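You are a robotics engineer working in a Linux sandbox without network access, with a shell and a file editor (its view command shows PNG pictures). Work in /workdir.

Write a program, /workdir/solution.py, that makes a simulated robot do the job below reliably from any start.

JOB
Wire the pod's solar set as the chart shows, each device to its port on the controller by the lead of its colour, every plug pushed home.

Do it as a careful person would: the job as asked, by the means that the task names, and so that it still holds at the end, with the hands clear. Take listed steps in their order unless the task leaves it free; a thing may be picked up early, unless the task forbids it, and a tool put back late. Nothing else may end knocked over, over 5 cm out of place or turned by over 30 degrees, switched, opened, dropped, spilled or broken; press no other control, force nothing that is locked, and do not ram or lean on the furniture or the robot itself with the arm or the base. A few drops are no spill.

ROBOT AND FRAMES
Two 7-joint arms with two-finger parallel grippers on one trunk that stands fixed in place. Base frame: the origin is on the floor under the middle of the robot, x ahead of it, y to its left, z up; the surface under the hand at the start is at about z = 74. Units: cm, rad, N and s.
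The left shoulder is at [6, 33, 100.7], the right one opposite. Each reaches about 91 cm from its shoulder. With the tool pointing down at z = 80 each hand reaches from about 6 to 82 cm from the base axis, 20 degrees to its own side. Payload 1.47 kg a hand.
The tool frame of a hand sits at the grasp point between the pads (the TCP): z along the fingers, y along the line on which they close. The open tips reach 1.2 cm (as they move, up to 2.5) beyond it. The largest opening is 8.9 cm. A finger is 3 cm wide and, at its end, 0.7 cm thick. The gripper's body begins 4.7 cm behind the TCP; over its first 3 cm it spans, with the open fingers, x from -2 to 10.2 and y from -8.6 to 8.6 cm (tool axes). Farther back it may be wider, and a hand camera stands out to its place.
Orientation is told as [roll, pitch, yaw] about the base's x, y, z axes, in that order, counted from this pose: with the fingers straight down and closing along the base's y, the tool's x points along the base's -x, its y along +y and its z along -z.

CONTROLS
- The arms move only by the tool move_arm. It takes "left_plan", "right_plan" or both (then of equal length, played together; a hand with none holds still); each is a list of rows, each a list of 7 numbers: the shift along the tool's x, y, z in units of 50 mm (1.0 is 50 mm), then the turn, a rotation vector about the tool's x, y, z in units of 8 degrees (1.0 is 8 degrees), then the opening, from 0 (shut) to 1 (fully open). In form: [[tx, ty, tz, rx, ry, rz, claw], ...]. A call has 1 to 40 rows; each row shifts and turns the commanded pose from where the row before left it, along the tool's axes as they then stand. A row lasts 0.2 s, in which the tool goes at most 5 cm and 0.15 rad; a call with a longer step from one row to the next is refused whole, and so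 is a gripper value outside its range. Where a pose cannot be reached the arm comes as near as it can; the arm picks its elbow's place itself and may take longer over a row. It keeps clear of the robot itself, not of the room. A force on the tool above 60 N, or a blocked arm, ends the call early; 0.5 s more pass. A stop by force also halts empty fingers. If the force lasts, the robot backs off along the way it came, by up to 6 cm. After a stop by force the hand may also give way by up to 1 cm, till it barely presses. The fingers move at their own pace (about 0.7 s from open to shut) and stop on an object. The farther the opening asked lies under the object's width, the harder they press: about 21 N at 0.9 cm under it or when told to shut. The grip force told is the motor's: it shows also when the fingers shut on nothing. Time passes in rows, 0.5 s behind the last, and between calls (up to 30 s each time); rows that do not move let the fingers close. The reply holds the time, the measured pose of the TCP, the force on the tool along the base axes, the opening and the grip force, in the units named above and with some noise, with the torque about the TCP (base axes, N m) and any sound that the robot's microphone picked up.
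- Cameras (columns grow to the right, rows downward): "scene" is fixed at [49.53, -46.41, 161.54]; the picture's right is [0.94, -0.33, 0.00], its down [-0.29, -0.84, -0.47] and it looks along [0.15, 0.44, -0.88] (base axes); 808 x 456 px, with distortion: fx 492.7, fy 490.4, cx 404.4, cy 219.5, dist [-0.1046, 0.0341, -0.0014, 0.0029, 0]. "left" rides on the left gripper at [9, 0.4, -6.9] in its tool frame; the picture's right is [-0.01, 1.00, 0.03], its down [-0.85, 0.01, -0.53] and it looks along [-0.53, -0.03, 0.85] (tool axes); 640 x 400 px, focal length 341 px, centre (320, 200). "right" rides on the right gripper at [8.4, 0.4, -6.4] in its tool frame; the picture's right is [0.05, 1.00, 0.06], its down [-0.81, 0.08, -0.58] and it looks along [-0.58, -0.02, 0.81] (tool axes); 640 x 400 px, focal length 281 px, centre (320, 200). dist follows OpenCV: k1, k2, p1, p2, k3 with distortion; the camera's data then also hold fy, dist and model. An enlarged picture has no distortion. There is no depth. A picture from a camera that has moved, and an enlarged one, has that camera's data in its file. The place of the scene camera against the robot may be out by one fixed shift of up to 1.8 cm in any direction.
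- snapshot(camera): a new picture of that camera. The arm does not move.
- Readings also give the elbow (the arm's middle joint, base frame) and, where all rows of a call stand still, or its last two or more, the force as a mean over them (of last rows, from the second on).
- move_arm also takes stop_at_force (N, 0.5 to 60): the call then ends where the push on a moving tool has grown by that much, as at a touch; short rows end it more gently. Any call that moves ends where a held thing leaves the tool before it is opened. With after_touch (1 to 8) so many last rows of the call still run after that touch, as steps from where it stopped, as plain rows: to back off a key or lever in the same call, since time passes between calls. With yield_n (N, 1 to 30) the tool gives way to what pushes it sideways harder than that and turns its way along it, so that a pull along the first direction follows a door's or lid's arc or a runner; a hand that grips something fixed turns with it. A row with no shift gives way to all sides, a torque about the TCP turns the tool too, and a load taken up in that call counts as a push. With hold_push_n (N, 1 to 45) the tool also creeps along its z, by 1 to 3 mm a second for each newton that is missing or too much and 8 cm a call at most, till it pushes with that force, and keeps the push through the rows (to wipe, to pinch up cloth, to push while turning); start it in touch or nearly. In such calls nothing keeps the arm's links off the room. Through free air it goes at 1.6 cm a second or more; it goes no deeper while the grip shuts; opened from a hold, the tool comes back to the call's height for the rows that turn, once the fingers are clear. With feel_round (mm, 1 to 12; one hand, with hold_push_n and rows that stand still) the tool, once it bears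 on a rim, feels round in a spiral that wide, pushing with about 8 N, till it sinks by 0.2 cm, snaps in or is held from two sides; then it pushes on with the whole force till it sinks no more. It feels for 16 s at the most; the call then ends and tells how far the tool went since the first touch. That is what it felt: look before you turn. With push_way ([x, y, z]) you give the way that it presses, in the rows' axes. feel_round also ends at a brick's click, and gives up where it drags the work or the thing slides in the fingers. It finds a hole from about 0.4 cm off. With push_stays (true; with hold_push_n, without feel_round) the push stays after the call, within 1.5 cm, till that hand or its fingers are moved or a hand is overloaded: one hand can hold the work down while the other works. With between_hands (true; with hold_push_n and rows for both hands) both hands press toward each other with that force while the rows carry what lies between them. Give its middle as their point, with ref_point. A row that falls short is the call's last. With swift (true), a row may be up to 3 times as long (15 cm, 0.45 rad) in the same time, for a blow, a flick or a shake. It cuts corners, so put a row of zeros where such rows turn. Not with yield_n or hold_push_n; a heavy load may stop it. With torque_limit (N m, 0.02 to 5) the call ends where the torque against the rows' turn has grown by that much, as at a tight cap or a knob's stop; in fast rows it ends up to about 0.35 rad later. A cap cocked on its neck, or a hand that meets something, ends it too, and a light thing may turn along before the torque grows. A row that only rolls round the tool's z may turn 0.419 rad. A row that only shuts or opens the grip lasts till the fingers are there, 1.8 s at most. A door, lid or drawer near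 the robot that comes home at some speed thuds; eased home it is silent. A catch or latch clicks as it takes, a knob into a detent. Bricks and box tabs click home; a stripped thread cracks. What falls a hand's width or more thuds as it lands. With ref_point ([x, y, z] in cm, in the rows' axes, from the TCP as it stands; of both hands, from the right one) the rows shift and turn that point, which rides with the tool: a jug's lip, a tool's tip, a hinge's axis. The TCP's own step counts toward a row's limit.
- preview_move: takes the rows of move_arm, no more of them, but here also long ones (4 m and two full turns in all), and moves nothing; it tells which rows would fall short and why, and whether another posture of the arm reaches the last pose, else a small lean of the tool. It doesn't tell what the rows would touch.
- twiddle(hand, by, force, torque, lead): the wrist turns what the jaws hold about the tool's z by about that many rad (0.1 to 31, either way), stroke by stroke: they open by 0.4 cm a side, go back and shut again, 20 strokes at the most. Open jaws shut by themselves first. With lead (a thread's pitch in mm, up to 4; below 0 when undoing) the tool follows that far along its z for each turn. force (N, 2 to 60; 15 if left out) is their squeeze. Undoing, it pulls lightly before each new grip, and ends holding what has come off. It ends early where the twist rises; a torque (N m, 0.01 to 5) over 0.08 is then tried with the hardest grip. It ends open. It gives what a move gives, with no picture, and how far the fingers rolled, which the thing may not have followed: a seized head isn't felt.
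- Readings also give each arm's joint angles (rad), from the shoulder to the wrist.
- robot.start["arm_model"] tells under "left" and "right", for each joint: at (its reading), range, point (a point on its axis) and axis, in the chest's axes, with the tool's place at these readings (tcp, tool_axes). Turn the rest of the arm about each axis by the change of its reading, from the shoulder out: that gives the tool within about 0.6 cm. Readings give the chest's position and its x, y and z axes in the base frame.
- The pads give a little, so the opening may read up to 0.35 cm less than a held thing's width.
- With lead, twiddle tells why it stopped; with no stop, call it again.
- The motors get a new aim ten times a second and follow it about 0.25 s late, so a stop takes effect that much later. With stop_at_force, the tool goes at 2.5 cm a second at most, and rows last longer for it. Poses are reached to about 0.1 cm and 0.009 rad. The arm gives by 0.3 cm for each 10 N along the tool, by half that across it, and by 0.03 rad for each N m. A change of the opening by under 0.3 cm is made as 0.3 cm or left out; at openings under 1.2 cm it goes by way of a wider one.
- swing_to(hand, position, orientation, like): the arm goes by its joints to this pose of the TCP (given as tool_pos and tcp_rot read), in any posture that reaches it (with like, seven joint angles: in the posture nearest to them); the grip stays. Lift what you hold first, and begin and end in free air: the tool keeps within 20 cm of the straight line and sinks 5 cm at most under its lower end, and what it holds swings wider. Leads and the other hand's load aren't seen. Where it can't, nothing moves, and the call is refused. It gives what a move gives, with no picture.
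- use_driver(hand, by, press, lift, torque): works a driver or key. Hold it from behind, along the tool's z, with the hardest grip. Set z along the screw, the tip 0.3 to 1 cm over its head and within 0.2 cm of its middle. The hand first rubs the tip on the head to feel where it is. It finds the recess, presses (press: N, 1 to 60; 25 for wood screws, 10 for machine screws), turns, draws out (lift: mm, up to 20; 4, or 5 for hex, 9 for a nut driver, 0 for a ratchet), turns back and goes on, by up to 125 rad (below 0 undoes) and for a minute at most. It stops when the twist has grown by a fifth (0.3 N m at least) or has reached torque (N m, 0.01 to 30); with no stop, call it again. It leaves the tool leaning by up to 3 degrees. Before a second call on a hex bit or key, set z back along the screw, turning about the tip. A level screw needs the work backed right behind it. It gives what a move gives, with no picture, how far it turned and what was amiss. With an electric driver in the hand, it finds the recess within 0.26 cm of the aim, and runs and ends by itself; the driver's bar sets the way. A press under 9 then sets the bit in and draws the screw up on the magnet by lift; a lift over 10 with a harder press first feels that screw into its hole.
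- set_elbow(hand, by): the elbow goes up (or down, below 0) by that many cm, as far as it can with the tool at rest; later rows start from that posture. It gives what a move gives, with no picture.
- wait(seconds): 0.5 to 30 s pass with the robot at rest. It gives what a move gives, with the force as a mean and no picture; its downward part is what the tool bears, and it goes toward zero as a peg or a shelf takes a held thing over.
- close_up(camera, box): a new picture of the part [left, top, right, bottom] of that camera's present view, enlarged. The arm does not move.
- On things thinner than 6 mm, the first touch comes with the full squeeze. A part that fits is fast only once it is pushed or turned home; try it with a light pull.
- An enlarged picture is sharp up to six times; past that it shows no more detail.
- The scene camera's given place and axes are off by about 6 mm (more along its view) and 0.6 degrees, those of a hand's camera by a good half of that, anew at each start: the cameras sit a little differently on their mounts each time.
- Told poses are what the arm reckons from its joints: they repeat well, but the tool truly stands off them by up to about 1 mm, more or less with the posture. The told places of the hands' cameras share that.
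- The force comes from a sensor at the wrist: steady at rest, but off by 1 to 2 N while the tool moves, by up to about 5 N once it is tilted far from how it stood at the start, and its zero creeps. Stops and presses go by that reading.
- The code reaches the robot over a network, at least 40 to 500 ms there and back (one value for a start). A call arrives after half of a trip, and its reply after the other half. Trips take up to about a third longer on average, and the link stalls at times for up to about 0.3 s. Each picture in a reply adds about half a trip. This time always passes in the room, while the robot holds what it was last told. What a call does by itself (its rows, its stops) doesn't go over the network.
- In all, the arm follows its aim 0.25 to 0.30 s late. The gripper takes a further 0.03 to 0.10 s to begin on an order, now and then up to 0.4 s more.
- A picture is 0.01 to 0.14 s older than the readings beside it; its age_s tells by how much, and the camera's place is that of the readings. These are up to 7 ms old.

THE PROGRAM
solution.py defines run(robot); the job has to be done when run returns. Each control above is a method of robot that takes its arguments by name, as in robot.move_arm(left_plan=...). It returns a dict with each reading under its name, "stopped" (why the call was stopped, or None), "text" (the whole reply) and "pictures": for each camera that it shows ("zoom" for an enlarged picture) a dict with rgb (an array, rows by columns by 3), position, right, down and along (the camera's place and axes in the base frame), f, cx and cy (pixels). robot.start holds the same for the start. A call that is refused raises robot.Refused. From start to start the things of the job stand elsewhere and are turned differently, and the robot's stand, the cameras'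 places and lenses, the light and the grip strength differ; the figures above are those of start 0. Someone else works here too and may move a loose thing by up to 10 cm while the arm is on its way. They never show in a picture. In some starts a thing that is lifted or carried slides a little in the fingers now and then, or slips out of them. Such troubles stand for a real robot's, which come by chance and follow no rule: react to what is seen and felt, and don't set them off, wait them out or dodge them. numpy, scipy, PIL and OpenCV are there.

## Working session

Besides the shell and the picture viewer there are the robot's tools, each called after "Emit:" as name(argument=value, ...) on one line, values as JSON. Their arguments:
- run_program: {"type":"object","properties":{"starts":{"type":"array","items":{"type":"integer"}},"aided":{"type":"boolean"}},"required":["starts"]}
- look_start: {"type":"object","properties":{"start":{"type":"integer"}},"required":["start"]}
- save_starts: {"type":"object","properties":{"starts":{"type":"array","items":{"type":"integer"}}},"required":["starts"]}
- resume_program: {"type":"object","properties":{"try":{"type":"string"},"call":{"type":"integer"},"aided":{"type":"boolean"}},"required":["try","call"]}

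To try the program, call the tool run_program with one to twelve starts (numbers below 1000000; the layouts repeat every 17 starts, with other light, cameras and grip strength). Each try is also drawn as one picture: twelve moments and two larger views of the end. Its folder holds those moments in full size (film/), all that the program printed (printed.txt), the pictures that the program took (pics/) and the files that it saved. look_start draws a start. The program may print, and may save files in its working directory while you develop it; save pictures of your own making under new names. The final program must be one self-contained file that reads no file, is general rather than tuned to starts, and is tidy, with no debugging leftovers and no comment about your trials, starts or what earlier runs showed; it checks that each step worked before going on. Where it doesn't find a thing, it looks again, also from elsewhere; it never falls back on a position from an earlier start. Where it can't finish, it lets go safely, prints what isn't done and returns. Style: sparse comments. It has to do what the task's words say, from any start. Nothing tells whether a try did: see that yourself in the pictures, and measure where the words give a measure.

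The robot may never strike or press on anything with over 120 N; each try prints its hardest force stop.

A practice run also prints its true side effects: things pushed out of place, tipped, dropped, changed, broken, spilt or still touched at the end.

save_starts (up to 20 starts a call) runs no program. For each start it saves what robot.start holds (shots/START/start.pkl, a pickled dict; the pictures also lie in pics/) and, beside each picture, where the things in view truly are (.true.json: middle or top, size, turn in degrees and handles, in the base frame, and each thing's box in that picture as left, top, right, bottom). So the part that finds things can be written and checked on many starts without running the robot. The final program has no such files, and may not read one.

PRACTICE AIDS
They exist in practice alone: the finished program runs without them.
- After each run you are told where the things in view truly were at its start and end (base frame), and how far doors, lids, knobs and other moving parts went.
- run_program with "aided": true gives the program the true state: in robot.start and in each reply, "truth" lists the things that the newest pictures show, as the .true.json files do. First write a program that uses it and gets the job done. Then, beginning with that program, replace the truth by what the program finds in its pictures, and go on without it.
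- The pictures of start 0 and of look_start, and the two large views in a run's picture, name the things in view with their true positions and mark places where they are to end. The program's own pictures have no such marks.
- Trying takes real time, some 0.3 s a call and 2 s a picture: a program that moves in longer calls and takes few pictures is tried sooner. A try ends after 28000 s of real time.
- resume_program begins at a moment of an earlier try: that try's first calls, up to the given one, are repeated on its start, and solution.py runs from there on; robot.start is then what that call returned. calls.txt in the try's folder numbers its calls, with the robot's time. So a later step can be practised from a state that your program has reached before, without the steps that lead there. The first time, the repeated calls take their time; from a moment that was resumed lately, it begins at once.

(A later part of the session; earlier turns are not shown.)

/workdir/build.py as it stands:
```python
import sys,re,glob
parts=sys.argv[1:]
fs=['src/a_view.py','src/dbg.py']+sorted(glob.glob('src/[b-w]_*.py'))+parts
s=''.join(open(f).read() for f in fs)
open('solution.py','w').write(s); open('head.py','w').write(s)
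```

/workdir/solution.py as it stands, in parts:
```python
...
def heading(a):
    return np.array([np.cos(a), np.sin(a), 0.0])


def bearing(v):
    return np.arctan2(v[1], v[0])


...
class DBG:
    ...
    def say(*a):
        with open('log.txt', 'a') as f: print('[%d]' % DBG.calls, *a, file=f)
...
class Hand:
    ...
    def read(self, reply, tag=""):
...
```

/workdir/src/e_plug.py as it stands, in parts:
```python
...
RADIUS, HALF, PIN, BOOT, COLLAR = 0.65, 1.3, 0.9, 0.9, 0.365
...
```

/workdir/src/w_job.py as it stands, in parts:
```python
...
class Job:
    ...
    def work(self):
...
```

```bash
cd /workdir && cat src/d_survey.py src/e_plug.py
```

```text
# Sockets 0 to 4 are the ports; the devices' follow, at about these distances to the left of port 3.
DEVICE_PLACES = (36, 20.5, -17.5, -27.2, -37)
# The set's parts come a little larger or smaller together; these measures hold at size 1.
PORT_SPACING, SOCKET_HEIGHT = 4.08, 3.8


def adjust(hands, sightings, sockets):
    """Fits the sockets' places and the errors of both camera mounts to all sightings."""
    def misfit(x):
        fixes, points = dict(zip(hands, x[:12].reshape(2, 6))), x[12:].reshape(-1, 3)
        pixels = [(View(pic, fixes[hand]).project(points[which]) - at).ravel() / 0.3 for hand, pic, which, at in sightings]
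        level = (points[:, 2] - points[:5, 2].mean()) / 0.04
        return np.concatenate([*pixels, x[:12] / np.tile([0.35] * 3 + [0.007] * 3, 2), level, (points - sockets).ravel() / 5])

    x = least_squares(misfit, np.r_[hands[0].fix, hands[1].fix, sockets.ravel()], loss="soft_l1", x_scale="jac", max_nfev=30).x
    hands[0].fix, hands[1].fix = x[:6], x[6:12]
    return x[12:].reshape(-1, 3)


class Board:
    def __init__(self, sockets):
        self.sockets = sockets
        self.centre = sockets[2]
        self.turn = bearing(sockets[0] - sockets[4]) - np.pi / 2
        self.ahead, self.left = heading(self.turn), heading(self.turn + np.pi / 2)
        self.size = np.linalg.norm(sockets[0] - sockets[4]) / 4 / PORT_SPACING
        self.table = sockets[:, 2].mean() - SOCKET_HEIGHT * self.size

    def point(self, front, left, height):
        return np.r_[(self.centre - front * self.ahead + left * self.left)[:2], self.table + height]

    def front_of(self, points):
        return (self.centre - points) @ self.ahead

    def left_of(self, points):
        return (points - self.centre) @ self.left


def locate_sockets(hands, views, sockets):
    for reach in (1.8, 3.0, 0.5):
        sightings = []
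        for hand, pic in views:
            view = View(pic, hand.fix)
            holes = {k: find_hole(view, guess, min(reach, 1.8) if k < 5 else reach, 0.88)
                     for k, guess in enumerate(sockets) if view.sees(guess, 8)}
            which = [k for k in holes if holes[k] is not None]
            if which:
                sightings.append((hand, pic, which, view.project([holes[k] for k in which])))
        sockets = adjust(hands, sightings, sockets)
        if len(sockets) == 5:
            sockets = np.r_[sockets, sockets[2] + np.outer(DEVICE_PLACES, Board(sockets).left)]
    counts = np.bincount(np.concatenate([s[2] for s in sightings]), minlength=len(sockets))
    DBG.say("sockets", counts, sockets.T, hands[0].fix, hands[1].fix); DBG.sight = sightings  #DBG
    if counts.min() == 0:
        raise Setback("a socket isn't in sight")
    return Board(sockets)


def park(hand, board=None):
    """Takes the hand out of the other's way, to where its camera overlooks its half of the table."""
    x, y = (42, 0) if board is None else (np.clip(board.centre[0] - 29, 38, 44), board.centre[1] / 2)
    place = np.array([x, y + 27 * hand.side, 107.0])
    if np.linalg.norm(hand.pos - place) > 1 or abs(hand.angles[0]) > 0.1:
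        hand.travel(place, attitude(0, 0.7), 0 if hand.pos[2] > 96 else 1)


def survey(hands):
    """Finds the ten sockets from many sides, which also tells how the cameras truly sit."""
    for hand in hands:
        park(hand)
    board, views = None, []
    for hand in hands:
        for x, y, tilt in ((57, 3, 0.6), (52, 12, 0.55), (55, -4, 0.9), (62, 8, 0.4)):
            hand.swing(np.array([x, y * hand.side, 102.0]), attitude(0.15 * hand.side, tilt))
            views.append((hand, hand.look("board").pic))
            ports = find_ports(View(views[-1][1]), 74 + SOCKET_HEIGHT)
            if board is None and ports is not None:
                board = Board(ports)
            if board:
                break
        else:
            raise Setback("the controller isn't in sight")
        for out, turn, tilt, distance in ((0, 0.2, 1.2, 24), (26, 0.65, 1.2, 24), (28, 0.5, 0.7, 28),
                                          (16, 1.2, 0.25, 27), (14, 0, 0.35, 27), (16, -1.2, 0.25, 27)):
            R = attitude(turn * hand.side, tilt)
            for front in (0, 3, 6, 9):
                pos = hand.facing(board.point(front, out * hand.side, SOCKET_HEIGHT), R, distance)
                if hand.posture(pos, R) is not None:
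                    hand.swing(pos, R)
                    views.append((hand, hand.look("board").pic))
                    break
        park(hand)
    return locate_sockets(hands, views, board.sockets)


# Each lead's hue and how far off it may be, in degrees, and its least saturation.
COLOURS = {"red": (-2, 19, 0.54), "yellow": (53, 22, 0.4), "green": (130, 40, 0.22), "blue": (216, 24, 0.35),
           "purple": (274, 36, 0.26)}
# A plug: its body's radius and half length, the lengths of its pin and black boot, and the boot's largest radius.
RADIUS, HALF, PIN, BOOT, COLLAR = 0.65, 1.3, 0.9, 0.9, 0.365


def tint(rgb, colour):
    """How much each pixel has that lead's colour, from 0 to 1."""
    image = cv2.GaussianBlur(rgb.astype(np.float32) / 255, (0, 0), 0.7)
    hue, saturation, value = cv2.split(cv2.cvtColor(image, cv2.COLOR_RGB2HSV))
    middle, spread, least = COLOURS[colour]
    share = np.clip((spread - np.abs((hue - middle + 180) % 360 - 180)) / 6, 0, 1)
    share *= np.clip((saturation - least) / 0.1 + 0.5, 0, 1) * np.clip(saturation * value / 0.03 - 0.7, 0, 1)
    if colour == "yellow":
        # Wood can be as yellow, save in the shade round the lead.
        strength = np.clip(image[..., :2].min(2) - 0.6 * image[..., 2], 0, 1)
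        around = cv2.resize(ndimage.median_filter(strength[::16, ::16], 13, mode="mirror"), strength.shape[::-1])
        plain = cv2.resize(ndimage.median_filter(saturation[::16, ::16], 13, mode="mirror"), strength.shape[::-1])
        least = np.interp(plain, [0.45, 0.65], [1.05, 0.8])
        share *= np.clip((strength / (around + 0.01) - least) / 0.4, 0, 1)
    return share


def sample(image, at):
    flat = at.reshape(-1, at.shape[-2], 2).astype(np.float32)
    return cv2.remap(image, flat, None, cv2.INTER_LINEAR, borderMode=cv2.BORDER_REPLICATE).reshape(
        at.shape[:-1] + image.shape[2:])


class Plug:
    """A plug by the middle of its body and the way its pin points."""
    size = 1.0

    def __init__(self, colour, centre, way, score=0.0):
        self.colour, self.centre, self.way, self.score = colour, centre, unit(way), score

    def along(self, distance):
        return self.centre + self.way * distance * self.size


def outline_plan():
    """Spots on a plug's edges: place along it, radius, angle from the camera's side, outward along it."""
    body = [(a, RADIUS, s * 90, 0) for a in np.linspace(-1.1, 1.1, 8) for s in (-1, 1)]
    body += [(HALF - 0.015, RADIUS - 0.02, angle, 1) for angle in np.linspace(-60, 60, 9)]
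    body += [(0.03 - HALF, RADIUS - 0.03, s * angle, -1) for angle in (50, 60, 70) for s in (-1, 1)]
    boot = [(-HALF - a * BOOT, COLLAR - 0.12 * a, s * 90, 0) for a in (0.2, 0.4, 0.6, 0.8) for s in (-1, 1)]
    boot += [(-HALF, COLLAR, angle, 1) for angle in np.linspace(-50, 50, 7)]
    return np.array(body + boot).T, np.arange(len(body + boot)) >= len(body)


OUTLINE, ON_BOOT = outline_plan()


def outline(view, centre, way, grow):
    """The edges of plugs in the picture, moved outward by each of grow (cm)."""
    along, radius, angle, end = OUTLINE
    to_eye = view.eye - centre
    ahead = np.sum(to_eye * way, -1, keepdims=True)
    near = to_eye - ahead * way
    near /= np.linalg.norm(near, axis=-1, keepdims=True)
    facing = end * (ahead - along) > 0
    up = np.cos(np.radians(angle)) * np.where(facing, np.where(ON_BOOT, RADIUS / COLLAR, -1), 1)
    out = up[..., None] * near[..., None, :] + np.sin(np.radians(angle))[:, None] * np.cross(way, near)[..., None, :]
    points = centre[..., None, :] + Plug.size * (along[:, None] * way[..., None, :] + radius[:, None] * out)
    out = np.where((facing & ON_BOOT)[..., None], 0, out) + end[:, None] * way[..., None, :]
    at = view.project(points)
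    normal = view.project(points + 0.01 * out) - at
    normal *= view.f / np.abs(to_eye @ view.axes[2])[..., None, None] / (np.linalg.norm(normal, axis=-1, keepdims=True) + 1e-9)
    return at + np.multiply.outer(grow, normal)


class Sighting:
    """A picture made ready for finding plugs of one colour."""

    def __init__(self, view, colour, shaded=False):
        self.view, self.colour, self.shaded = view, colour, shaded
        self.tint = tint(view.rgb, colour)
        self.tones = np.log(cv2.GaussianBlur(view.rgb.astype(np.float32), (0, 0), 0.8) + 30)
        self.dark = -self.tones.max(2)

    def contrast(self, inner, outer):
        coloured = sample(self.tint, inner)
        darker = np.clip(1.3 * (sample(self.dark, inner) - sample(self.dark, outer)), -1, 1)
        body = np.maximum(coloured, darker) if self.shaded else coloured
        body = body - sample(self.tint, outer)
        if self.shaded:
            body = np.where(OUTLINE[3] > 0, body + np.minimum(darker, 0), body)
        return np.where(ON_BOOT, np.minimum(darker, 1 - 1.3 * coloured), body)

    def search(self, centres, ways, slack=0.22):
        """The plug that fits best of all these places and directions."""
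        centres, ways = np.repeat(centres, len(ways), 0), np.tile(ways, (len(centres), 1))
        contrast = self.contrast(*outline(self.view, centres, ways, [-slack, slack]))
        body, boot = contrast[:, ~ON_BOOT].mean(1), contrast[:, ON_BOOT].mean(1)
        beyond = sample(self.tint, self.view.project(centres[:, None] + ways[:, None] * np.c_[[-2.9, -2.6, 2.6, 2.9]]))
        scores = 0.35 * body + 0.15 * boot + 0.4 * np.minimum(body, boot) + beyond @ [0.05, 0.05, -0.05, -0.05]
        best = scores.argmax()
        return Plug(self.colour, centres[best], ways[best], scores[best])

    def lying_near(self, centre, reach):
        """The best plug that lies level within reach of centre."""
        steps = np.arange(-reach, reach + 0.01, 0.3)
        turns = np.arange(0, 2 * np.pi, np.pi / 10)
        for _ in range(2):
            plug = self.search(centre + [(x, y, 0) for x in steps for y in steps], [heading(a) for a in turns])
            centre, steps, turns = plug.centre, np.linspace(-0.2, 0.2, 5), bearing(plug.way) + np.linspace(-0.24, 0.24, 7)
        return plug

    def lying(self, grid):
        """Plugs that lie level on the grid, the clearest first."""
        flat, seen = self.view.flatten(grid, self.tint)
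        bulk = cv2.GaussianBlur(flat, (0, 0), 0.55 * grid.scale) - cv2.GaussianBlur(flat, (0, 0), 1.6 * grid.scale)
        spots = peaks(bulk * seen, 0.18, int(1.5 * grid.scale))[:8]
        return distinct([self.lying_near(grid.point(c, r), 0.6) for _, c, r in spots])

    def edges(self, centre, way, reach):
        """Where the picture shows the plug's edges: pixels, outward normals in cm per pixel, and weights."""
        offsets = np.arange(-reach - 0.08, reach + 0.085, 0.01)
        lines = outline(self.view, centre, way, offsets)
        tones = sample(self.tones, lines)
        tones -= 0.6 * tones.mean(-1, keepdims=True)
        step = np.linalg.norm(tones[10:-6] - tones[6:-10], axis=-1)
        strength = step * np.clip(self.contrast(lines[:-16], lines[16:]) + 0.3, 0, 0.7)
        best = (strength * (1 - 0.6 * (offsets[8:-8, None] / reach) ** 2)).argmax(0)
        spots = np.arange(len(best))
        normals = (lines[1] - lines[0]) / 0.01
        return lines[best + 8, spots], normals / np.sum(normals ** 2, 1, keepdims=True), np.clip(strength[best, spots] / 0.04, 0, 1)

    def refine(self, plug, expected):
        """Fits the plug's outline to the picture; expected(centre, way) tells how unlikely a pose is.

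        The result's score is the share of the outline that was found."""
        def gaps(x):
            return np.sum((outline(self.view, x[:3], unit(x[3:]), 0.0) - at) * normals, 1)

        def misfit(x):
            off = gaps(x) / 0.025
            return np.r_[weights * off / np.sqrt(1 + np.abs(off) + off ** 2 / 9), expected(x[:3], unit(x[3:])),
                         np.linalg.norm(x[3:]) - 1]

        x = np.r_[plug.centre, plug.way]
        for reach in (0.25, 0.16, 0.1):
            at, normals, weights = self.edges(x[:3], unit(x[3:]), reach)
            x = least_squares(misfit, x, max_nfev=10).x
        return Plug(self.colour, x[:3], x[3:], np.mean(weights * (np.abs(gaps(x)) < 0.05)))


def distinct(plugs):
    kept = []
    for plug in sorted(plugs, key=lambda p: -p.score):
        if all(np.linalg.norm(plug.centre - other.centre) > 1.2 for other in kept):
            kept.append(plug)
    return kept


def lying_plug(view, colour, near, reach):
    """The plug that lies on the table within reach of near, which is as high as its middle; or None."""
    sighting, fits = Sighting(view, colour), []
    for rough in sighting.lying(Grid(near, reach, reach, 4))[:3]:
        for start in (rough, sighting.search([rough.centre], [-rough.way])):
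            fits.append(sighting.refine(start, lambda centre, way: [(centre[2] - near[2]) / 0.12, way[2] / 0.05]))
            fits[-1].score = (fits[-1].score + start.score) / 2
    return max(fits, key=lambda plug: plug.score, default=None)


def held_plug(view, guess, across):
    """The plug between the fingers, which close along across."""
    sighting, ray = Sighting(view, guess.colour, shaded=True), unit(guess.centre - view.eye)
    slides = [a * np.cross(ray, across) + b * across for a in np.linspace(-0.9, 0.9, 25) for b in (-0.15, 0, 0.15)]
    rough = sighting.search(guess.centre + slides, [spin(across * a) @ guess.way for a in np.linspace(-0.3, 0.3, 13)], 0.15)
    return sighting.refine(rough, lambda centre, way: np.r_[(centre - guess.centre) @ ray / 0.02, way @ across / 0.05])


def standing_plug(view, colour, socket):
    """The plug that stands in a socket."""
    sighting = Sighting(view, colour)
    sideways = unit(np.cross(socket - view.eye, UP))
    places = [(HALF * Plug.size + a) * UP + b * sideways for a in np.linspace(-0.3, 1, 14) for b in np.linspace(-0.3, 0.3, 5)]
    rough = sighting.search(socket + places, [unit(a * sideways - UP) for a in (-0.1, 0, 0.1)], 0.15)

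    def expected(centre, way):
        off = centre + way * (socket[2] - centre[2]) / way[2] - socket
        return np.r_[off @ np.cross(sideways, UP) / 0.01, off @ sideways / 0.15, way[:2] / 0.05]

    return sighting.refine(rough, expected)
```

```bash
cd /workdir && cat src/g_moves.py src/w_job.py
```

```text
# A plug is taken from above with the fingers leaning toward its pin. With the pin turned down, the hand then
# reaches in from the front, just clear of the table.
LEAN = np.radians(15)
TIP = 2.46
CORNER = np.array([-1.5, 0, TIP])
PIN_IN_HAND = np.array([-2.55, 0, 3.04])
OPEN = 2.1
CABLE = 0.45
BOX_FRONT, PLATE_FRONT, PLATE_HEIGHT = 2.25, 3.2, 0.8


def level(v):
    return unit(v * [1, 1, 0])


def grasp_pose(board, plug):
    way = level(plug.way)
    R = attitude(bearing(-way), -LEAN)
    corner = plug.along(HALF) - 0.22 * way
    corner[2] = board.table + 3 * np.sin(LEAN)
    return corner - R @ CORNER, R


def can_stoop(hand, pos, R):
    return all(hand.posture(pos + height * UP, R) is not None for height in (0, 11))


def stage(pos, R):
    """Where the hand waits in front of a socket that it serves from that pose."""
    return pos - 10 * level(R[:, 2]) + 5 * UP, R


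def socket_pose(hand, board, k):
    """The pose that puts a held pin on the socket's mouth, turned outward till the wrist is at ease; or None."""
    for out in np.radians(np.arange(0, 46, 5)):
        R = attitude(board.turn + out * hand.side, np.pi / 2 - LEAN)
        pos = board.sockets[k] - R @ PIN_IN_HAND
        postures = hand.posture(pos - UP, R), hand.posture(*stage(pos, R))
        if all(q is not None and q[4] > -2.6 and q[6] < 2.88 for q in postures):
            return pos, R
    return None


class Clutter:
    """How high things lie round a plug."""

    def __init__(self, board, views, plug, grid):
        self.board, self.grid = board, grid
        points = grid.points()
        self.heights, self.others = np.zeros(grid.shape, np.float32), np.zeros(grid.shape, bool)
        self.seen = np.any([view.sees(points) for view in views], 0)
        for view in views:
            for colour in COLOURS:
                sighting = Sighting(view, colour)
                flat, seen = view.flatten(grid, sighting.tint)
                lead = seen & (flat > (0.8 if colour == "yellow" else 0.4))
                if colour == plug.colour:
                    lead &= ~plug.covers(points, 0.25)
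                else:
                    self.others |= lead
                self.heights[lead & (self.heights == 0)] = CABLE
                for other in sighting.lying(grid):
                    if other.score > 0.55 and np.linalg.norm(other.centre - plug.centre) > 0.9:
                        self.heights[other.covers(points, 0.05)] = 2 * RADIUS
                        self.others |= other.covers(points, 0.4)
        self.heights[board.front_of(points) < PLATE_FRONT] = PLATE_HEIGHT

    def under_fingers(self, pos, R, opening):
        """How far things would reach up into the fingertips at that pose, spot by spot."""
        spots = [(x, side * (opening / 2 + y), TIP) for x in np.linspace(-1.6, 1.6, 17)
                 for y in np.linspace(-0.15, 0.85, 6) for side in (-1, 1)]
        spots = pos + spots @ R.T
        heights = sample(self.heights, self.grid.cell(spots))
        return np.clip(heights - np.maximum(spots[:, 2] - self.board.table, 0), 0, None)


def touch_down(hand, pos, R, force=3):
    """Lowers the hand to pos or till it touches; tells how far above pos it ended."""
    stopped = hand.move((pos, R), step=0.1, stop_at_force=force)
    above = hand.pos[2] - pos[2]
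    if stopped:
        hand.move((hand.pos + 0.08 * UP, R))
    return above


def grasp(hand, board, plug):
    """Takes the plug for plugging in, and tells how it lies in the hand's frame."""
    pos, R = grasp_pose(board, plug)
    hand.opening = OPEN
    hand.go((pos + 6 * UP, R), (pos + 1.6 * UP, R), step=2)
    above = touch_down(hand, pos - 0.5 * UP, R) - 0.5
    DBG.say("TOUCH", above)  #DBG
    if above > 0.3:
        raise Setback("something lies under the fingers")
    hand.grip(0)
    if abs(hand.width - 2 * RADIUS * Plug.size) > 0.15:
        hand.grip(OPEN)
        raise Setback("the fingers didn't close on the plug alone")
    return Plug(plug.colour, hand.R.T @ (plug.centre - hand.pos) * [1, 0, 1], hand.R.T @ plug.way * [1, 0, 1])


def pinches(hand, board, plug, clutter):
    """Ways to pinch a plug from above, the freest first: pose, opening, and the place along the plug."""
    way, ways = level(plug.way), []
    along = np.sign(way @ board.left) * board.left
    cramped = board.front_of(plug.centre) < 6.5
    for direction in [way] + [along] * int(cramped and way @ along > 0.9):
        for shift in (0, -1, 1, -1.9, 1.9, -3, 3):
            opening = 1.9 * Plug.size if abs(shift) < 2.5 else 1.3
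            for back in (1, -1):
                R = spin(-0.26 * cramped * (direction @ board.left) * direction) @ attitude(bearing(-back * direction), 0)
                tips = np.r_[plug.centre[:2], board.table + RADIUS] + shift * direction + 0.15 * R[:, 2]
                corners = tips + [(x, y * (opening / 2 + 0.7), 0) for x in (-1.5, 1.5) for y in (-1, 1)] @ R.T
                squeeze = max(0, BOX_FRONT * board.size - board.front_of(corners).min())
                pos = tips - squeeze * board.ahead - TIP * R[:, 2]
                cost = 10 * clutter.under_fingers(pos, R, opening).mean() + 2 * squeeze + 0.15 * abs(shift)
                cost += 0.5 * (back < 0) + (abs(shift) > 2.5) * (1.5 if cramped else 0.2) + 3 * (1 - direction @ way)
                ways.append((cost, pos, R, opening))
    return (option[1:] for option in sorted(ways, key=lambda option: option[0]) if can_stoop(hand, *option[1:3]))


def pinch(hand, board, pos, R, opening):
    hand.opening = opening
    away = -board.ahead * np.clip(5.8 - board.front_of(pos + TIP * R[:, 2]), 0, 2)
    if np.linalg.norm(turn_vector(hand.R.T @ R)) > 1:
        hand.travel(pos + 11 * UP, R)
    hand.go((pos + 0.4 * away + 6 * UP, R), (pos + 0.4 * away + 1.5 * UP, R), (pos + 1.3 * UP, R), step=1.5)
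    above = touch_down(hand, pos, R, 6 if away.any() else 4)
    DBG.say("PINCH", above, away); DBG.scene(hand.robot, pos, 6, "pinch"); hand.look("pinch")  #DBG
    if away.any():
        hand.move((hand.aim[0] + 0.08 * UP, R), (hand.aim[0] + 0.08 * UP + away, R), step=0.4)
        touch_down(hand, pos + away, R, 4)
    hand.grip(0)
    if hand.width < 0.3:
        raise Setback("the fingers closed on nothing")


def lay_down(hand, pos, R):
    hand.move((pos + 1.2 * UP, R), step=2)
    touch_down(hand, pos, R)
    hand.grip(OPEN + 0.3)
    hand.move((pos + 11 * UP, R))


def press(hand, R, unloaded, limit):
    """Pushes straight down till the plug snaps in and is borne firmly; tells whether it snapped."""
    start, snapped = hand.pos, "snap" in hand.text
    # The arm gives forward under the load, so the aim goes back as it goes down.
    down = -UP - 0.35 * level(R[:, 2])
    for _ in range(14):
        sideways = (start - hand.pos) * [1, 1, 0]
        stopped = hand.move((hand.aim[0] + sideways + 0.35 * down, R @ hand.R.T @ hand.aim[1]), step=0.12, settle=2)
        DBG.say("   PRESS", hand.pos - start, hand.force - unloaded)  #DBG
        load = (hand.force - unloaded)[2]
        if stopped or load > limit or (snapped and load > 10) or start[2] - hand.pos[2] > 1.3:
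            break
        snapped |= "snap" in hand.text
    snapped |= "snap" in hand.text
    hand.move((hand.pos, hand.R), step=0.5, settle=2)
    return snapped


def insert(hand, pos, R):
    """Lowers the pin from the pose pos, where it is at the socket's mouth, and pushes it in."""
    hand.go((pos + UP, R), (pos + 0.4 * UP, R), step=0.5, settle=3)
    unloaded = hand.force
    hand.go((pos + (pos - hand.pos) * [1, 1, 0] - 0.4 * UP, R), step=0.15, settle=2)
    DBG.say("   CONTACT", hand.pos - pos, hand.force - unloaded)  #DBG
    hand.go((hand.aim[0] + (hand.force - unloaded) * [0.04, 0.04, 0] - 0.15 * UP, R), settle=2)
    DBG.say("   EASED", hand.pos - pos, hand.force - unloaded)  #DBG
    return press(hand, R, unloaded, 26)


def press_on_shoulder(hand, socket, plug, R):
    """Shuts the fingers round the boot of a plug that stands proud, and pushes on its body."""
    pos = plug.along(-HALF) + 0.3 * UP - R @ [-1.5, 0, 1.8]
    hand.opening = OPEN
    hand.go((pos - 4 * level(R[:, 2]), R), (pos, R), step=1.5)
    hand.grip(0)
    unloaded = hand.force
    hand.go((pos + (socket - plug.along(-HALF)) * [1, 1, 0], R))
    return press(hand, R, unloaded, 45)


def let_go(hand, pos, R):
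    """Leaves the plug in its socket and backs off to where the camera sees it."""
    hand.grip(OPEN + 0.2)
    hand.move((hand.aim[0] - 2 * R[:, 2], R), (pos - 6 * R[:, 2] - 0.8 * UP, R), step=1.5)


WIRING = {"red": (6, 0), "yellow": (5, 1), "blue": (2, 8), "green": (3, 9), "purple": (4, 7)}


class Job:
    def __init__(self, robot):
        self.hands = [Hand(robot, name) for name in SIDE]
        self.board, self.wiring, self.home, self.overviews = None, {}, set(), []

    def work(self):
        for hand in self.hands:
            hand.grip(OPEN)
        self.board = survey(self.hands)
        pickle.dump(self.board.sockets, open("sockets.pkl", "wb"))  #DBG
        Plug.size = self.board.size
        self.wiring = WIRING
        spans = {colour: np.ptp(self.board.left_of(self.board.sockets[list(ends)])) for colour, ends in self.wiring.items()}
        # Short leads first, since long ones sag over the sockets between their ends.
        for colour in sorted(spans, key=spans.get):
            self.wire(colour)

    def wire(self, colour):
        ends, failures = self.wiring[colour], 0
        for _ in range(8):
            open_ends = [k for k in ends if k not in self.home]
            if not open_ends:
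                return
            try:
                plug, k = self.next_end(self.loose_plugs(colour, len(open_ends)), open_ends)
                self.connect(plug, k, [self.board.sockets[j] for j in ends if j in self.home], failures)
                failures = 0
            except Setback as setback:
                print(colour, setback); DBG.say("SETBACK", setback); DBG.scene(self.hands[0].robot, self.board.point(8, 0, 5), 32, "setback")  #DBG
                failures += 1
            self.clear_hands()

    def table_grid(self):
        return Grid(self.board.point(20, 0, RADIUS * Plug.size), 56, 17.5, 4, self.board.turn)

    def loose_plugs(self, colour, wanted):
        """The plugs of that colour on the table, seen from the parked hands and, if need be, from elsewhere."""
        self.clear_hands()
        self.overviews = [hand.look("park") for hand in self.hands]
        found = self.examine(colour, zip(self.hands, self.overviews), wanted, [])
        for front, out, turn, tilt in ((20, 8, 0, 0.55), (13, 30, 0.3, 0.45), (24, 16, -0.5, 0.25)):
            for hand in self.hands:
                pose = self.board.point(front, out * hand.side, 30), attitude(turn * hand.side, tilt)
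                if sum(plug.score > 0.68 for plug in found) < wanted and hand.posture(*pose) is not None:
                    hand.swing(*pose)
                    found = self.examine(colour, [(hand, hand.look("more"))], wanted, found)
                    park(hand, self.board)
        return [plug for plug in found if plug.score > 0.55][:wanted]

    def examine(self, colour, views, wanted, found):
        hints = [(plug, hand) for hand, view in views for plug in Sighting(view, colour).lying(self.table_grid())]
        for hint, hand in sorted(hints, key=lambda pair: -pair[0].score)[:6]:
            sure = [plug for plug in found if plug.score > 0.68]
            if len(sure) < wanted and hint.score > 0.28 and all(np.linalg.norm(p.centre - hint.centre) > 2.5 for p in sure):
                plug = lying_plug(hand.zoom(hint.centre, 4.5, "z" + colour), colour, hint.centre, 3)
                DBG.say("HINT", colour, hint.centre, "%.2f" % hint.score, plug and "%.2f" % plug.score)  #DBG
                found = distinct(found + [plug]) if plug else found
        return found

    def next_end(self, plugs, ends):
        """Pairs plugs and sockets from left to right, and picks the end that draws the lead along."""
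        board = self.board
        if not plugs:
            raise Setback("no loose plug is in sight")
        ends = sorted(ends, key=lambda k: board.left_of(board.sockets[k]))
        if len(plugs) == 1:
            return plugs[0], ends[-1 if plugs[0].way @ board.left > 0 else 0]
        plugs = sorted(plugs, key=lambda plug: board.left_of(plug.centre))
        first = max((0, 1), key=lambda i: np.linalg.norm(board.sockets[ends[i]] - plugs[1 - i].centre))
        return plugs[first], ends[first]

    def hand_for(self, plug, k):
        """The hand that can best take the plug to socket k, or None."""
        options = []
        for hand in self.hands:
            pose = socket_pose(hand, self.board, k)
            across = -hand.side * (np.array([plug.centre[1], self.board.sockets[k][1]]) - self.board.centre[1] / 2)
            if pose and across.max() < 16 and can_stoop(hand, *grasp_pose(self.board, plug)):
                options.append((across.sum() + 60 * abs(bearing(pose[1][:, 2]) - self.board.turn), hand))
        return min(options, key=lambda option: option[0], default=(0, None))[1]

    def look_closely(self, hand, plug):
        """Brings the hand over the plug and finds it anew, with what lies round it."""
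        pos, R = grasp_pose(self.board, plug)
        for R in (R, attitude(bearing(plug.way), -LEAN), attitude(0, 0)):
            if hand.posture(pos + 11 * UP, R) is not None:
                break
        hand.travel(pos + 11 * UP, R, 1)
        near = np.r_[plug.centre[:2], self.board.table + RADIUS * Plug.size]
        view = hand.zoom(near, 4.2, "pre" + plug.colour)
        plug = lying_plug(view, plug.colour, near, 3)
        if plug is None or plug.score < 0.55:
            raise Setback("the plug isn't where it was")
        DBG.say("CLOSE", plug.colour, plug.centre, plug.way, "%.2f" % plug.score, "front %.1f" % self.board.front_of(plug.centre)); DBG.plug(hand, plug.colour)  #DBG
        return plug, Clutter(self.board, [view], plug, Grid(np.r_[plug.centre[:2], near[2]], 6, 6, 8))

    def connect(self, plug, k, anchors, failures):
        board = self.board
        for tugs in range(4):
            chosen = self.hand_for(plug, k)
            hand = chosen or self.hands[int(plug.centre[1] < board.centre[1] / 2)]
            park(self.hands[hand is self.hands[0]], board)
            plug, clutter = self.look_closely(hand, plug)
            pos, R = grasp_pose(board, plug)
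            crowded = np.sum(clutter.under_fingers(pos + 0.1 * UP, R, OPEN) > 0.08) > 2
            outlying = abs(board.left_of(plug.along(10))) > 44
            DBG.say("PLAN", hand.name, k, "chosen", bool(chosen), "crowded", crowded, "outlying", outlying, "failures", failures)  #DBG
            if chosen and can_stoop(hand, pos, R) and not outlying and (tugs > 1 or not crowded) and (tugs or failures < 2):
                return self.plug_in(hand, grasp(hand, board, plug), k)
            plug = self.tug(hand, plug, clutter, anchors, None if chosen else board.sockets[k], failures)
        raise Setback("the plug won't lie where it can be taken")

    def free_spot(self, plug, way, anchors, toward):
        board, grid = self.board, self.table_grid()
        clutter, points = Clutter(board, self.overviews, plug, grid), grid.points()
        room = (ndimage.distance_transform_edt(~clutter.others & clutter.seen) / grid.scale).astype(np.float32)
        room = np.min([sample(room, grid.cell(points + a * way)) for a in (-1.5, 0, 1.5)], 0)
        moved = np.linalg.norm(points - plug.centre, axis=2)
        front = board.front_of(points)
        cost = 0.07 * moved - 0.03 * (points - plug.centre) @ level(plug.way) - np.minimum(room, 3.3)
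        excesses = [8 - front, front - 23, np.abs(board.left_of(points + 10 * way)) - 41, 2.5 - moved]
        excesses += [np.linalg.norm(points - anchor, axis=2) - 30 for anchor in anchors]
        if toward is not None:
            excesses.append((np.abs(board.left_of(points) - board.left_of(toward) / 2) - 18) / 3)
        cost += np.clip(excesses, 0, None).sum(0)
        return points[np.unravel_index(cost.argmin(), cost.shape)]

    def tug(self, hand, plug, clutter, anchors, toward, failures):
        """Moves a plug that can't be taken as it lies to a free spot."""
        board = self.board
        options = list(islice(pinches(hand, board, plug, clutter), 3))
        if not options:
            raise Setback("the plug is out of reach")
        pos, R, opening = options[failures % len(options)]
        turn = 0.0
        if plug.way @ board.ahead > 0.7:
            turn = 0.7 * wrap(bearing(np.sign(plug.way @ board.left) * board.left) - bearing(plug.way))
        swivel = spin(turn * UP)
        spot = self.free_spot(plug, swivel @ level(plug.way), anchors, toward)
        DBG.say("TUG", R.T @ (plug.centre - pos), opening, spot - plug.centre)  #DBG
        pinch(hand, board, pos, R, opening)
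        end = np.r_[(spot + swivel @ (pos - plug.centre))[:2], pos[2]]
        hand.go((hand.aim[0] + 3 * UP, R), (end + 3 * UP, swivel @ R), step=1.5)
        lay_down(hand, end, swivel @ R)
        return Plug(plug.colour, spot, swivel @ level(plug.way))

    def plug_in(self, hand, gripped, k):
        board, socket, colour = self.board, self.board.sockets[k], gripped.colour
        origin, origin_R = hand.aim
        pos, R = socket_pose(hand, board, k)
        lifted = origin + 10 * UP - board.ahead * max(0, 13 - board.front_of(origin))
        DBG.plug(hand, colour); DBG.colour = colour  #DBG
        hand.go((origin + 4 * UP, origin_R), (lifted, origin_R), step=1.5)
        hand.travel(*stage(pos, R))
        hand.go((pos + 2 * UP, R), step=1.5, settle=2)
        guess = Plug(colour, hand.pos + hand.R @ gripped.centre, hand.R @ gripped.way)
        view = hand.zoom(guess.along(0.6), 2.4, "held" + colour)
        plug, hole = held_plug(view, guess, hand.R[:, 1]), find_hole(view, socket, 0.4, 0.7)
        DBG.say("HELD %.2f" % plug.score, gripped.centre, hand.R.T @ (plug.centre - guess.centre), hand.R.T @ (plug.way + UP), "hole", hole if hole is None else hole - socket); DBG.plug(hand, colour); hand.look("hover")  #DBG
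        if plug.score < 0.55 or np.linalg.norm(plug.centre - guess.centre) > 0.4 or plug.way[2] > -0.98:
            hand.go(stage(pos, R), step=1.5)
            hand.travel(lifted, origin_R)
            lay_down(hand, lifted - 10 * UP, origin_R)
            raise Setback("the plug sits badly in the fingers")
        mouth = socket if hole is None else hole
        snapped = insert(hand, mouth - R @ hand.R.T @ (plug.along(HALF + PIN) - hand.pos), R)
        DBG.colour = None  #DBG
        let_go(hand, pos, R)
        self.make_sure(hand, colour, k)
        DBG.say("DONE", colour, k, snapped); DBG.scene(hand.robot, board.point(8, 0, 5), 32, "done")  #DBG

    def make_sure(self, hand, colour, k):
        """Looks whether the plug is home, and pushes it again while it stands proud."""
        socket = self.board.sockets[k]
        pos, R = socket_pose(hand, self.board, k)
        for pushes in range(3):
            plug = standing_plug(hand.zoom(socket + 1.5 * UP, 3, "out" + colour), colour, socket)
            gap = plug.centre[2] - socket[2] - HALF * Plug.size
            DBG.say("STAND %.2f gap %.2f" % (plug.score, gap), plug.way); DBG.plug(hand, colour)  #DBG
            if plug.score > 0.6 and gap < 0.28:
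                return self.home.add(k)
            if plug.score < 0.6 or pushes == 2:
                raise Setback("the plug didn't go home")
            press_on_shoulder(hand, socket, plug, R)
            let_go(hand, pos, R)

    def clear_hands(self):
        for hand in self.hands:
            if hand.opening < OPEN:
                hand.grip(OPEN)
            if self.board and hand.pos[2] < self.board.table + 13:
                back = max(0, (15 if hand.angles[1] > 1 else 7) - self.board.front_of(hand.pos))
                way = level(hand.R[:, 2]) if hand.angles[1] > 1 else self.board.ahead
                hand.move((np.r_[(hand.pos - back * way)[:2], self.board.table + 13.5], hand.aim[1]))
            park(hand, self.board)


def run(robot):
    robot = Counted(robot)  #DBG
    job = Job(robot)
    job.work()
    print(sorted(job.home))
    DBG.scene(robot, job.board.point(5, 0, 5), 30, "end")  #DBG
```

```bash
cd /workdir && python3 - <<'E'
s=open('src/e_plug.py').read()
s=s.replace('''        return self.centre + self.way * distance * self.size

''','''        return self.centre + self.way * distance * self.size

    def covers(self, points, margin):
        """Which points lie under the level plug, as seen from above."""
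        along, across = (np.abs((points - self.centre) @ heading(bearing(self.way) + a)) for a in (0, np.pi / 2))
        body = (along < HALF * self.size + margin) & (across < RADIUS * self.size + margin)
        return body | (along < (HALF + PIN) * self.size + margin) & (across < COLLAR + margin)

''',1)
open('src/e_plug.py','w').write(s)
s=open('src/w_job.py').read()
s=s.replace('''    job.work()
''','''    try:  #DBG
        job.work()
    except Exception:  #DBG
        import traceback; DBG.say(traceback.format_exc()); print("CRASH", traceback.format_exc()[-200:]); return  #DBG
''')
open('src/w_job.py','w').write(s)
E
python3 build.py; python3 -m pyflakes solution.py 2>/dev/null | head; cat off.py; cat lg; ls runs/013_start34 | head -40; cat runs/013_start34/log.txt | tail -20
```

```text
import pickle,types,os
import numpy as np
def fake(mod,name='right',s=0):
    mod.DBG.say=staticmethod(lambda *a:None)
    return mod.Hand(types.SimpleNamespace(start=pickle.load(open(f'/workdir/shots/{s}/start.pkl','rb'))),name)
#!/bin/bash
D=${1:-$(ls -d runs/*/ | tail -1)}; sed 's/ t [0-9.]* q.*//' $D/log.txt | cut -c1-300
calls.txt
film
film.png
log.txt
p0006_left_board.pkl
p0006_left_board.png
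p0008_left_board.pkl
p0008_left_board.png
p0010_left_board.pkl
p0010_left_board.png
p0012_left_board.pkl
p0012_left_board.png
p0014_left_board.pkl
p0014_left_board.png
p0016_left_board.pkl
p0016_left_board.png
p0018_left_board.pkl
p0018_left_board.png
p0022_right_board.pkl
p0022_right_board.png
p0024_right_board.pkl
p0024_right_board.png
p0026_right_board.pkl
p0026_right_board.png
p0028_right_board.pkl
p0028_right_board.png
p0030_right_board.pkl
p0030_right_board.png
p0032_right_board.pkl
p0032_right_board.png
p0034_right_board.pkl
p0034_right_board.png
p0038_left_park.pkl
p0038_left_park.png
p0039_right_park.pkl
p0039_right_park.png
p0040_right_zpurple.pkl
p0040_right_zpurple.png
p0041_left_zpurple.pkl
p0041_left_zpurple.png
[19] swing L [ 55.42  23.24 101.36] [-34.6  22.3] F [-0.1  0.6  0.4] w 2.07 0.1 t 29.8 q [-0.01 -0.19  0.18  2.25  0.11  0.67 -0.53]
[20] swing L [ 41.96  26.99 107.  ] [ 0.3 40.1] F [0.2 0.5 0.1] w 2.07 0.0 t 31.6 q [-0.   -0.94  0.2   2.75  0.07  0.62  0.14]
[21] swing R [ 57.02  -2.98 101.98] [-8.4 34.5] F [-0.2 -0.2 -0.1] w 2.07 0.0 t 33.7 q [ 0.39  0.11  0.27  1.93 -0.67  0.78  1.2 ]
[23] swing R [54.29  4.55 83.79] [-11.5  68.7] F [-0.6  0.  -0.3] w 2.07 0.0 t 36.0 q [ 0.77  0.58  0.2   1.97 -1.77  1.11  2.49]
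[25] swing R [ 55.58 -15.71  83.8 ] [-37.   68.7] F [-0.8 -0.8 -0.4] w 2.07 0.0 t 37.2 q [ 0.54  0.45  0.19  2.2  -1.61  1.21  2.6 ]
[27] swing R [ 57.32 -20.71  94.  ] [-28.6  40.1] F [-0.2 -0.1 -0.1] w 2.07 0.1 t 39.2 q [ 0.21  0.01  0.15  2.27 -1.02  0.61  1.66]
[29] swing R [ 67.47 -11.91  96.39] [-68.9  14.5] F [ 0.  -0.3  0.2] w 2.07 0.0 t 41.3 q [ 0.29  0.68  0.21  1.12 -0.39  1.39  1.74]
[31] swing R [ 62.33 -12.07  95.9 ] [-0.1 20.3] F [ 0.   0.1 -0.5] w 2.07 0.0 t 43.5 q [ 0.18  0.23  0.23  1.89 -0.29  0.71  0.58]
[33] swing R [ 64.82 -18.13  96.28] [68.6 14.1] F [ 0.2 -0.1 -0.4] w 2.07 0.0 t 46.2 q [-0.01  0.37  0.23  1.62  0.14  1.02 -1.07]
[35] swing R [ 41.98 -27.02 106.94] [ 0.1 39.9] F [-0.2  0.1 -0.7] w 2.07 0.0 t 48.6 q [ 0.   -0.93  0.19  2.75  0.08  0.62  0.13]
[35] sockets [10  8  7  6 10  4  8  8  6  3] [[ 69.46  69.15  68.83  68.52  68.2   71.79  70.56  67.67  66.8   66.16]
 [  8.55   4.49   0.42  -3.65  -7.73  36.25  20.82 -17.04 -26.71 -36.51]
 [ 77.84  77.84  77.84  77.83  77.83  77.86  77.84  77.83  77.85  77.85]] [-0.12 -0.1  -0.45 -0.   -0.   -0.  ] [ 0.01  0.2   0.15  0.   -0.01  0.  ]
[36] swing L [ 39.82  27.21 106.96] [ 0.2 40.1] F [-0.2  0.5 -0.1] w 2.07 0.0 t 50.0 q [ 0.02 -1.04  0.19  2.8   0.08  0.68  0.14]
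[37] swing R [ 39.83 -26.77 107.02] [ 0.1 40.3] F [ 0.2 -0.1 -0.2] w 2.07 0.0 t 50.9 q [ 0.02 -1.04  0.2   2.79  0.08  0.68  0.14]
[40] HINT purple [ 48.25 -21.32  74.69] 0.87 0.96
[41] HINT purple [54.65 25.41 74.69] 0.78 1.00
[42] swing R [ 48.26 -20.32  87.75] [ 97.5 -14.9] F [-0.3 -0.2 -0.1] w 2.07 0.0 t 53.7 q [ 0.18  0.07  0.22  2.23 -0.33  0.94 -1.09]
[43] CLOSE purple [ 48.45 -21.51  74.63] [ 0.13 -0.99  0.01] 0.89 front 18.6
[43]    TRUE [48.5, -21.4, 74.7] tilt 90 [73.9, 75.4] in tool [ 2.29  0.1  12.89]
```

Emit:
run_program(starts=[34,36], aided=true)

```text
start 34: the program ran to its end; ended at 994 s after 716 calls; force stops 0; side effects: none; picture: runs/014_start34/film.png
truly, at the start (base frame, cm): yellow lead middle [49.5, -6.1, 74.4]; yellow plug middle [54.4, 17.1, 74.7], turned 166.0 degrees; yellow plug middle [45.9, -29.6, 74.7], turned -11.0 degrees; red lead middle [63.0, 15.0, 74.3]; red plug middle [66.8, 37.5, 74.7], turned -17.0 degrees; red plug middle [64.2, -8.0, 74.7], turned 175.0 degrees; purple lead middle [49.7, 2.2, 74.4]; purple plug middle [54.8, 25.4, 74.7], turned -19.0 degrees; purple plug middle [48.5, -21.4, 74.7], turned -173.0 degrees; blue lead middle [59.0, -10.2, 74.3]; blue plug middle [64.8, 13.0, 74.7], turned -165.0 degrees; blue plug middle [53.3, -33.4, 74.7], turned 52.0 degrees; green lead middle [58.4, 12.2, 74.3]; green plug middle [61.7, 35.9, 74.7], turned 18.0 degrees; green plug middle [55.6, -11.6, 74.7], turned -3.0 degrees; water bottle middle [41.5, -46.5, 84.0], turned -101.0 degrees
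truly, at the end (base frame, cm): yellow lead middle [69.7, 17.1, 82.1]; yellow plug middle [71.8, 36.2, 79.2], turned 60.0 degrees; yellow plug middle [69.1, 4.5, 79.4], turned -9.0 degrees; red lead middle [70.4, 7.6, 81.9]; red plug middle [70.6, 20.8, 79.2], turned -147.0 degrees; red plug middle [69.6, 8.5, 79.2], turned 166.0 degrees; purple lead middle [68.3, -5.2, 80.3]; purple plug middle [68.3, -7.8, 79.2], turned 65.0 degrees; purple plug middle [67.7, -17.0, 79.2], turned -173.0 degrees; blue lead middle [66.7, -9.3, 80.2]; blue plug middle [68.8, 0.4, 79.2], turned 147.0 degrees; blue plug middle [66.8, -26.7, 79.2], turned 122.0 degrees; green lead middle [69.6, -19.3, 87.7]; green plug middle [68.5, -3.7, 79.2], turned 89.0 degrees; green plug middle [66.2, -36.5, 79.2], turned 154.0 degrees; water bottle middle [41.5, -46.5, 84.0], turned -101.0 degrees
red the plug isn't where it was
blue the fingers closed on nothing
blue the fingers closed on nothing
blue the left hand didn't get there: stopped in row 2 (left hand): the held thing left the tool; the commanded pose is now the measured one
blue the plug isn't where it was
blue the plug isn't where it was
blue the plug isn't where it was
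yellow the plug sits badly in the fingers
yellow the plug isn't where it was
[0, 1, 2, 3, 4, 5, 6, 7, 8, 9]

start 36: the program ran to its end; ended at 958 s after 678 calls; force stops 0; side effects: none; picture: runs/014_start36/film.png
truly, at the start (base frame, cm): yellow lead middle [41.5, -9.7, 74.7]; yellow plug middle [44.5, 12.3, 74.9], turned -42.0 degrees; yellow plug middle [47.4, -32.5, 74.9], turned -159.0 degrees; red lead middle [62.7, 11.0, 74.5]; red plug middle [65.8, 34.7, 74.9], turned 170.0 degrees; red plug middle [59.6, -12.8, 74.9], turned -7.0 degrees; purple lead middle [45.3, -2.3, 74.5]; purple plug middle [48.3, 21.4, 74.9], turned 13.0 degrees; purple plug middle [42.3, -26.0, 74.9], turned 162.0 degrees; blue lead middle [52.2, -10.9, 74.5]; blue plug middle [55.3, 11.2, 74.9], turned -155.0 degrees; blue plug middle [54.7, -33.2, 74.9], turned 25.0 degrees; green lead middle [58.8, 3.5, 74.5]; green plug middle [58.6, 27.5, 74.9], turned 23.0 degrees; green plug middle [59.4, -20.4, 74.9], turned 170.0 degrees; chutney jar middle [41.9, 38.8, 79.0], turned -125.0 degrees
truly, at the end (base frame, cm): yellow lead middle [66.6, 13.9, 79.5]; yellow plug middle [70.5, 31.6, 79.4], turned -103.0 degrees; yellow plug middle [57.7, 6.4, 76.0], turned -46.0 degrees; red lead middle [65.0, -0.4, 78.1]; red plug middle [64.7, 15.8, 74.9], turned -15.0 degrees; red plug middle [67.5, 3.9, 79.4], turned 163.0 degrees; purple lead middle [65.5, -9.1, 80.2]; purple plug middle [65.8, -12.2, 79.4], turned 40.0 degrees; purple plug middle [65.0, -21.5, 79.4], turned 167.0 degrees; blue lead middle [63.8, -13.6, 80.5]; blue plug middle [66.7, -4.2, 79.5], turned 76.0 degrees; blue plug middle [63.8, -31.2, 79.4], turned 161.0 degrees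; green lead middle [67.3, -23.7, 87.7]; green plug middle [66.2, -8.3, 79.7], turned 92.0 degrees; green plug middle [62.9, -41.0, 79.4], turned 150.0 degrees; chutney jar middle [41.9, 38.8, 79.0], turned -125.0 degrees
purple the plug isn't where it was
red the fingers closed on nothing
red the fingers closed on nothing
red the right hand didn't get there: stopped in row 4 (right hand): the held thing left the tool; the commanded pose is now the measured one
red the fingers closed on nothing
red the fingers closed on nothing
red the fingers closed on nothing
red the fingers closed on nothing
yellow the plug isn't where it was
yellow the plug sits badly in the fingers
yellow the plug isn't where it was
yellow the plug sits badly in the fingers
yellow the plug isn't where it was
yellow the plug isn't where it was
yellow the plug isn't where it was
[0, 2, 3, 4, 5, 7, 8, 9]
```

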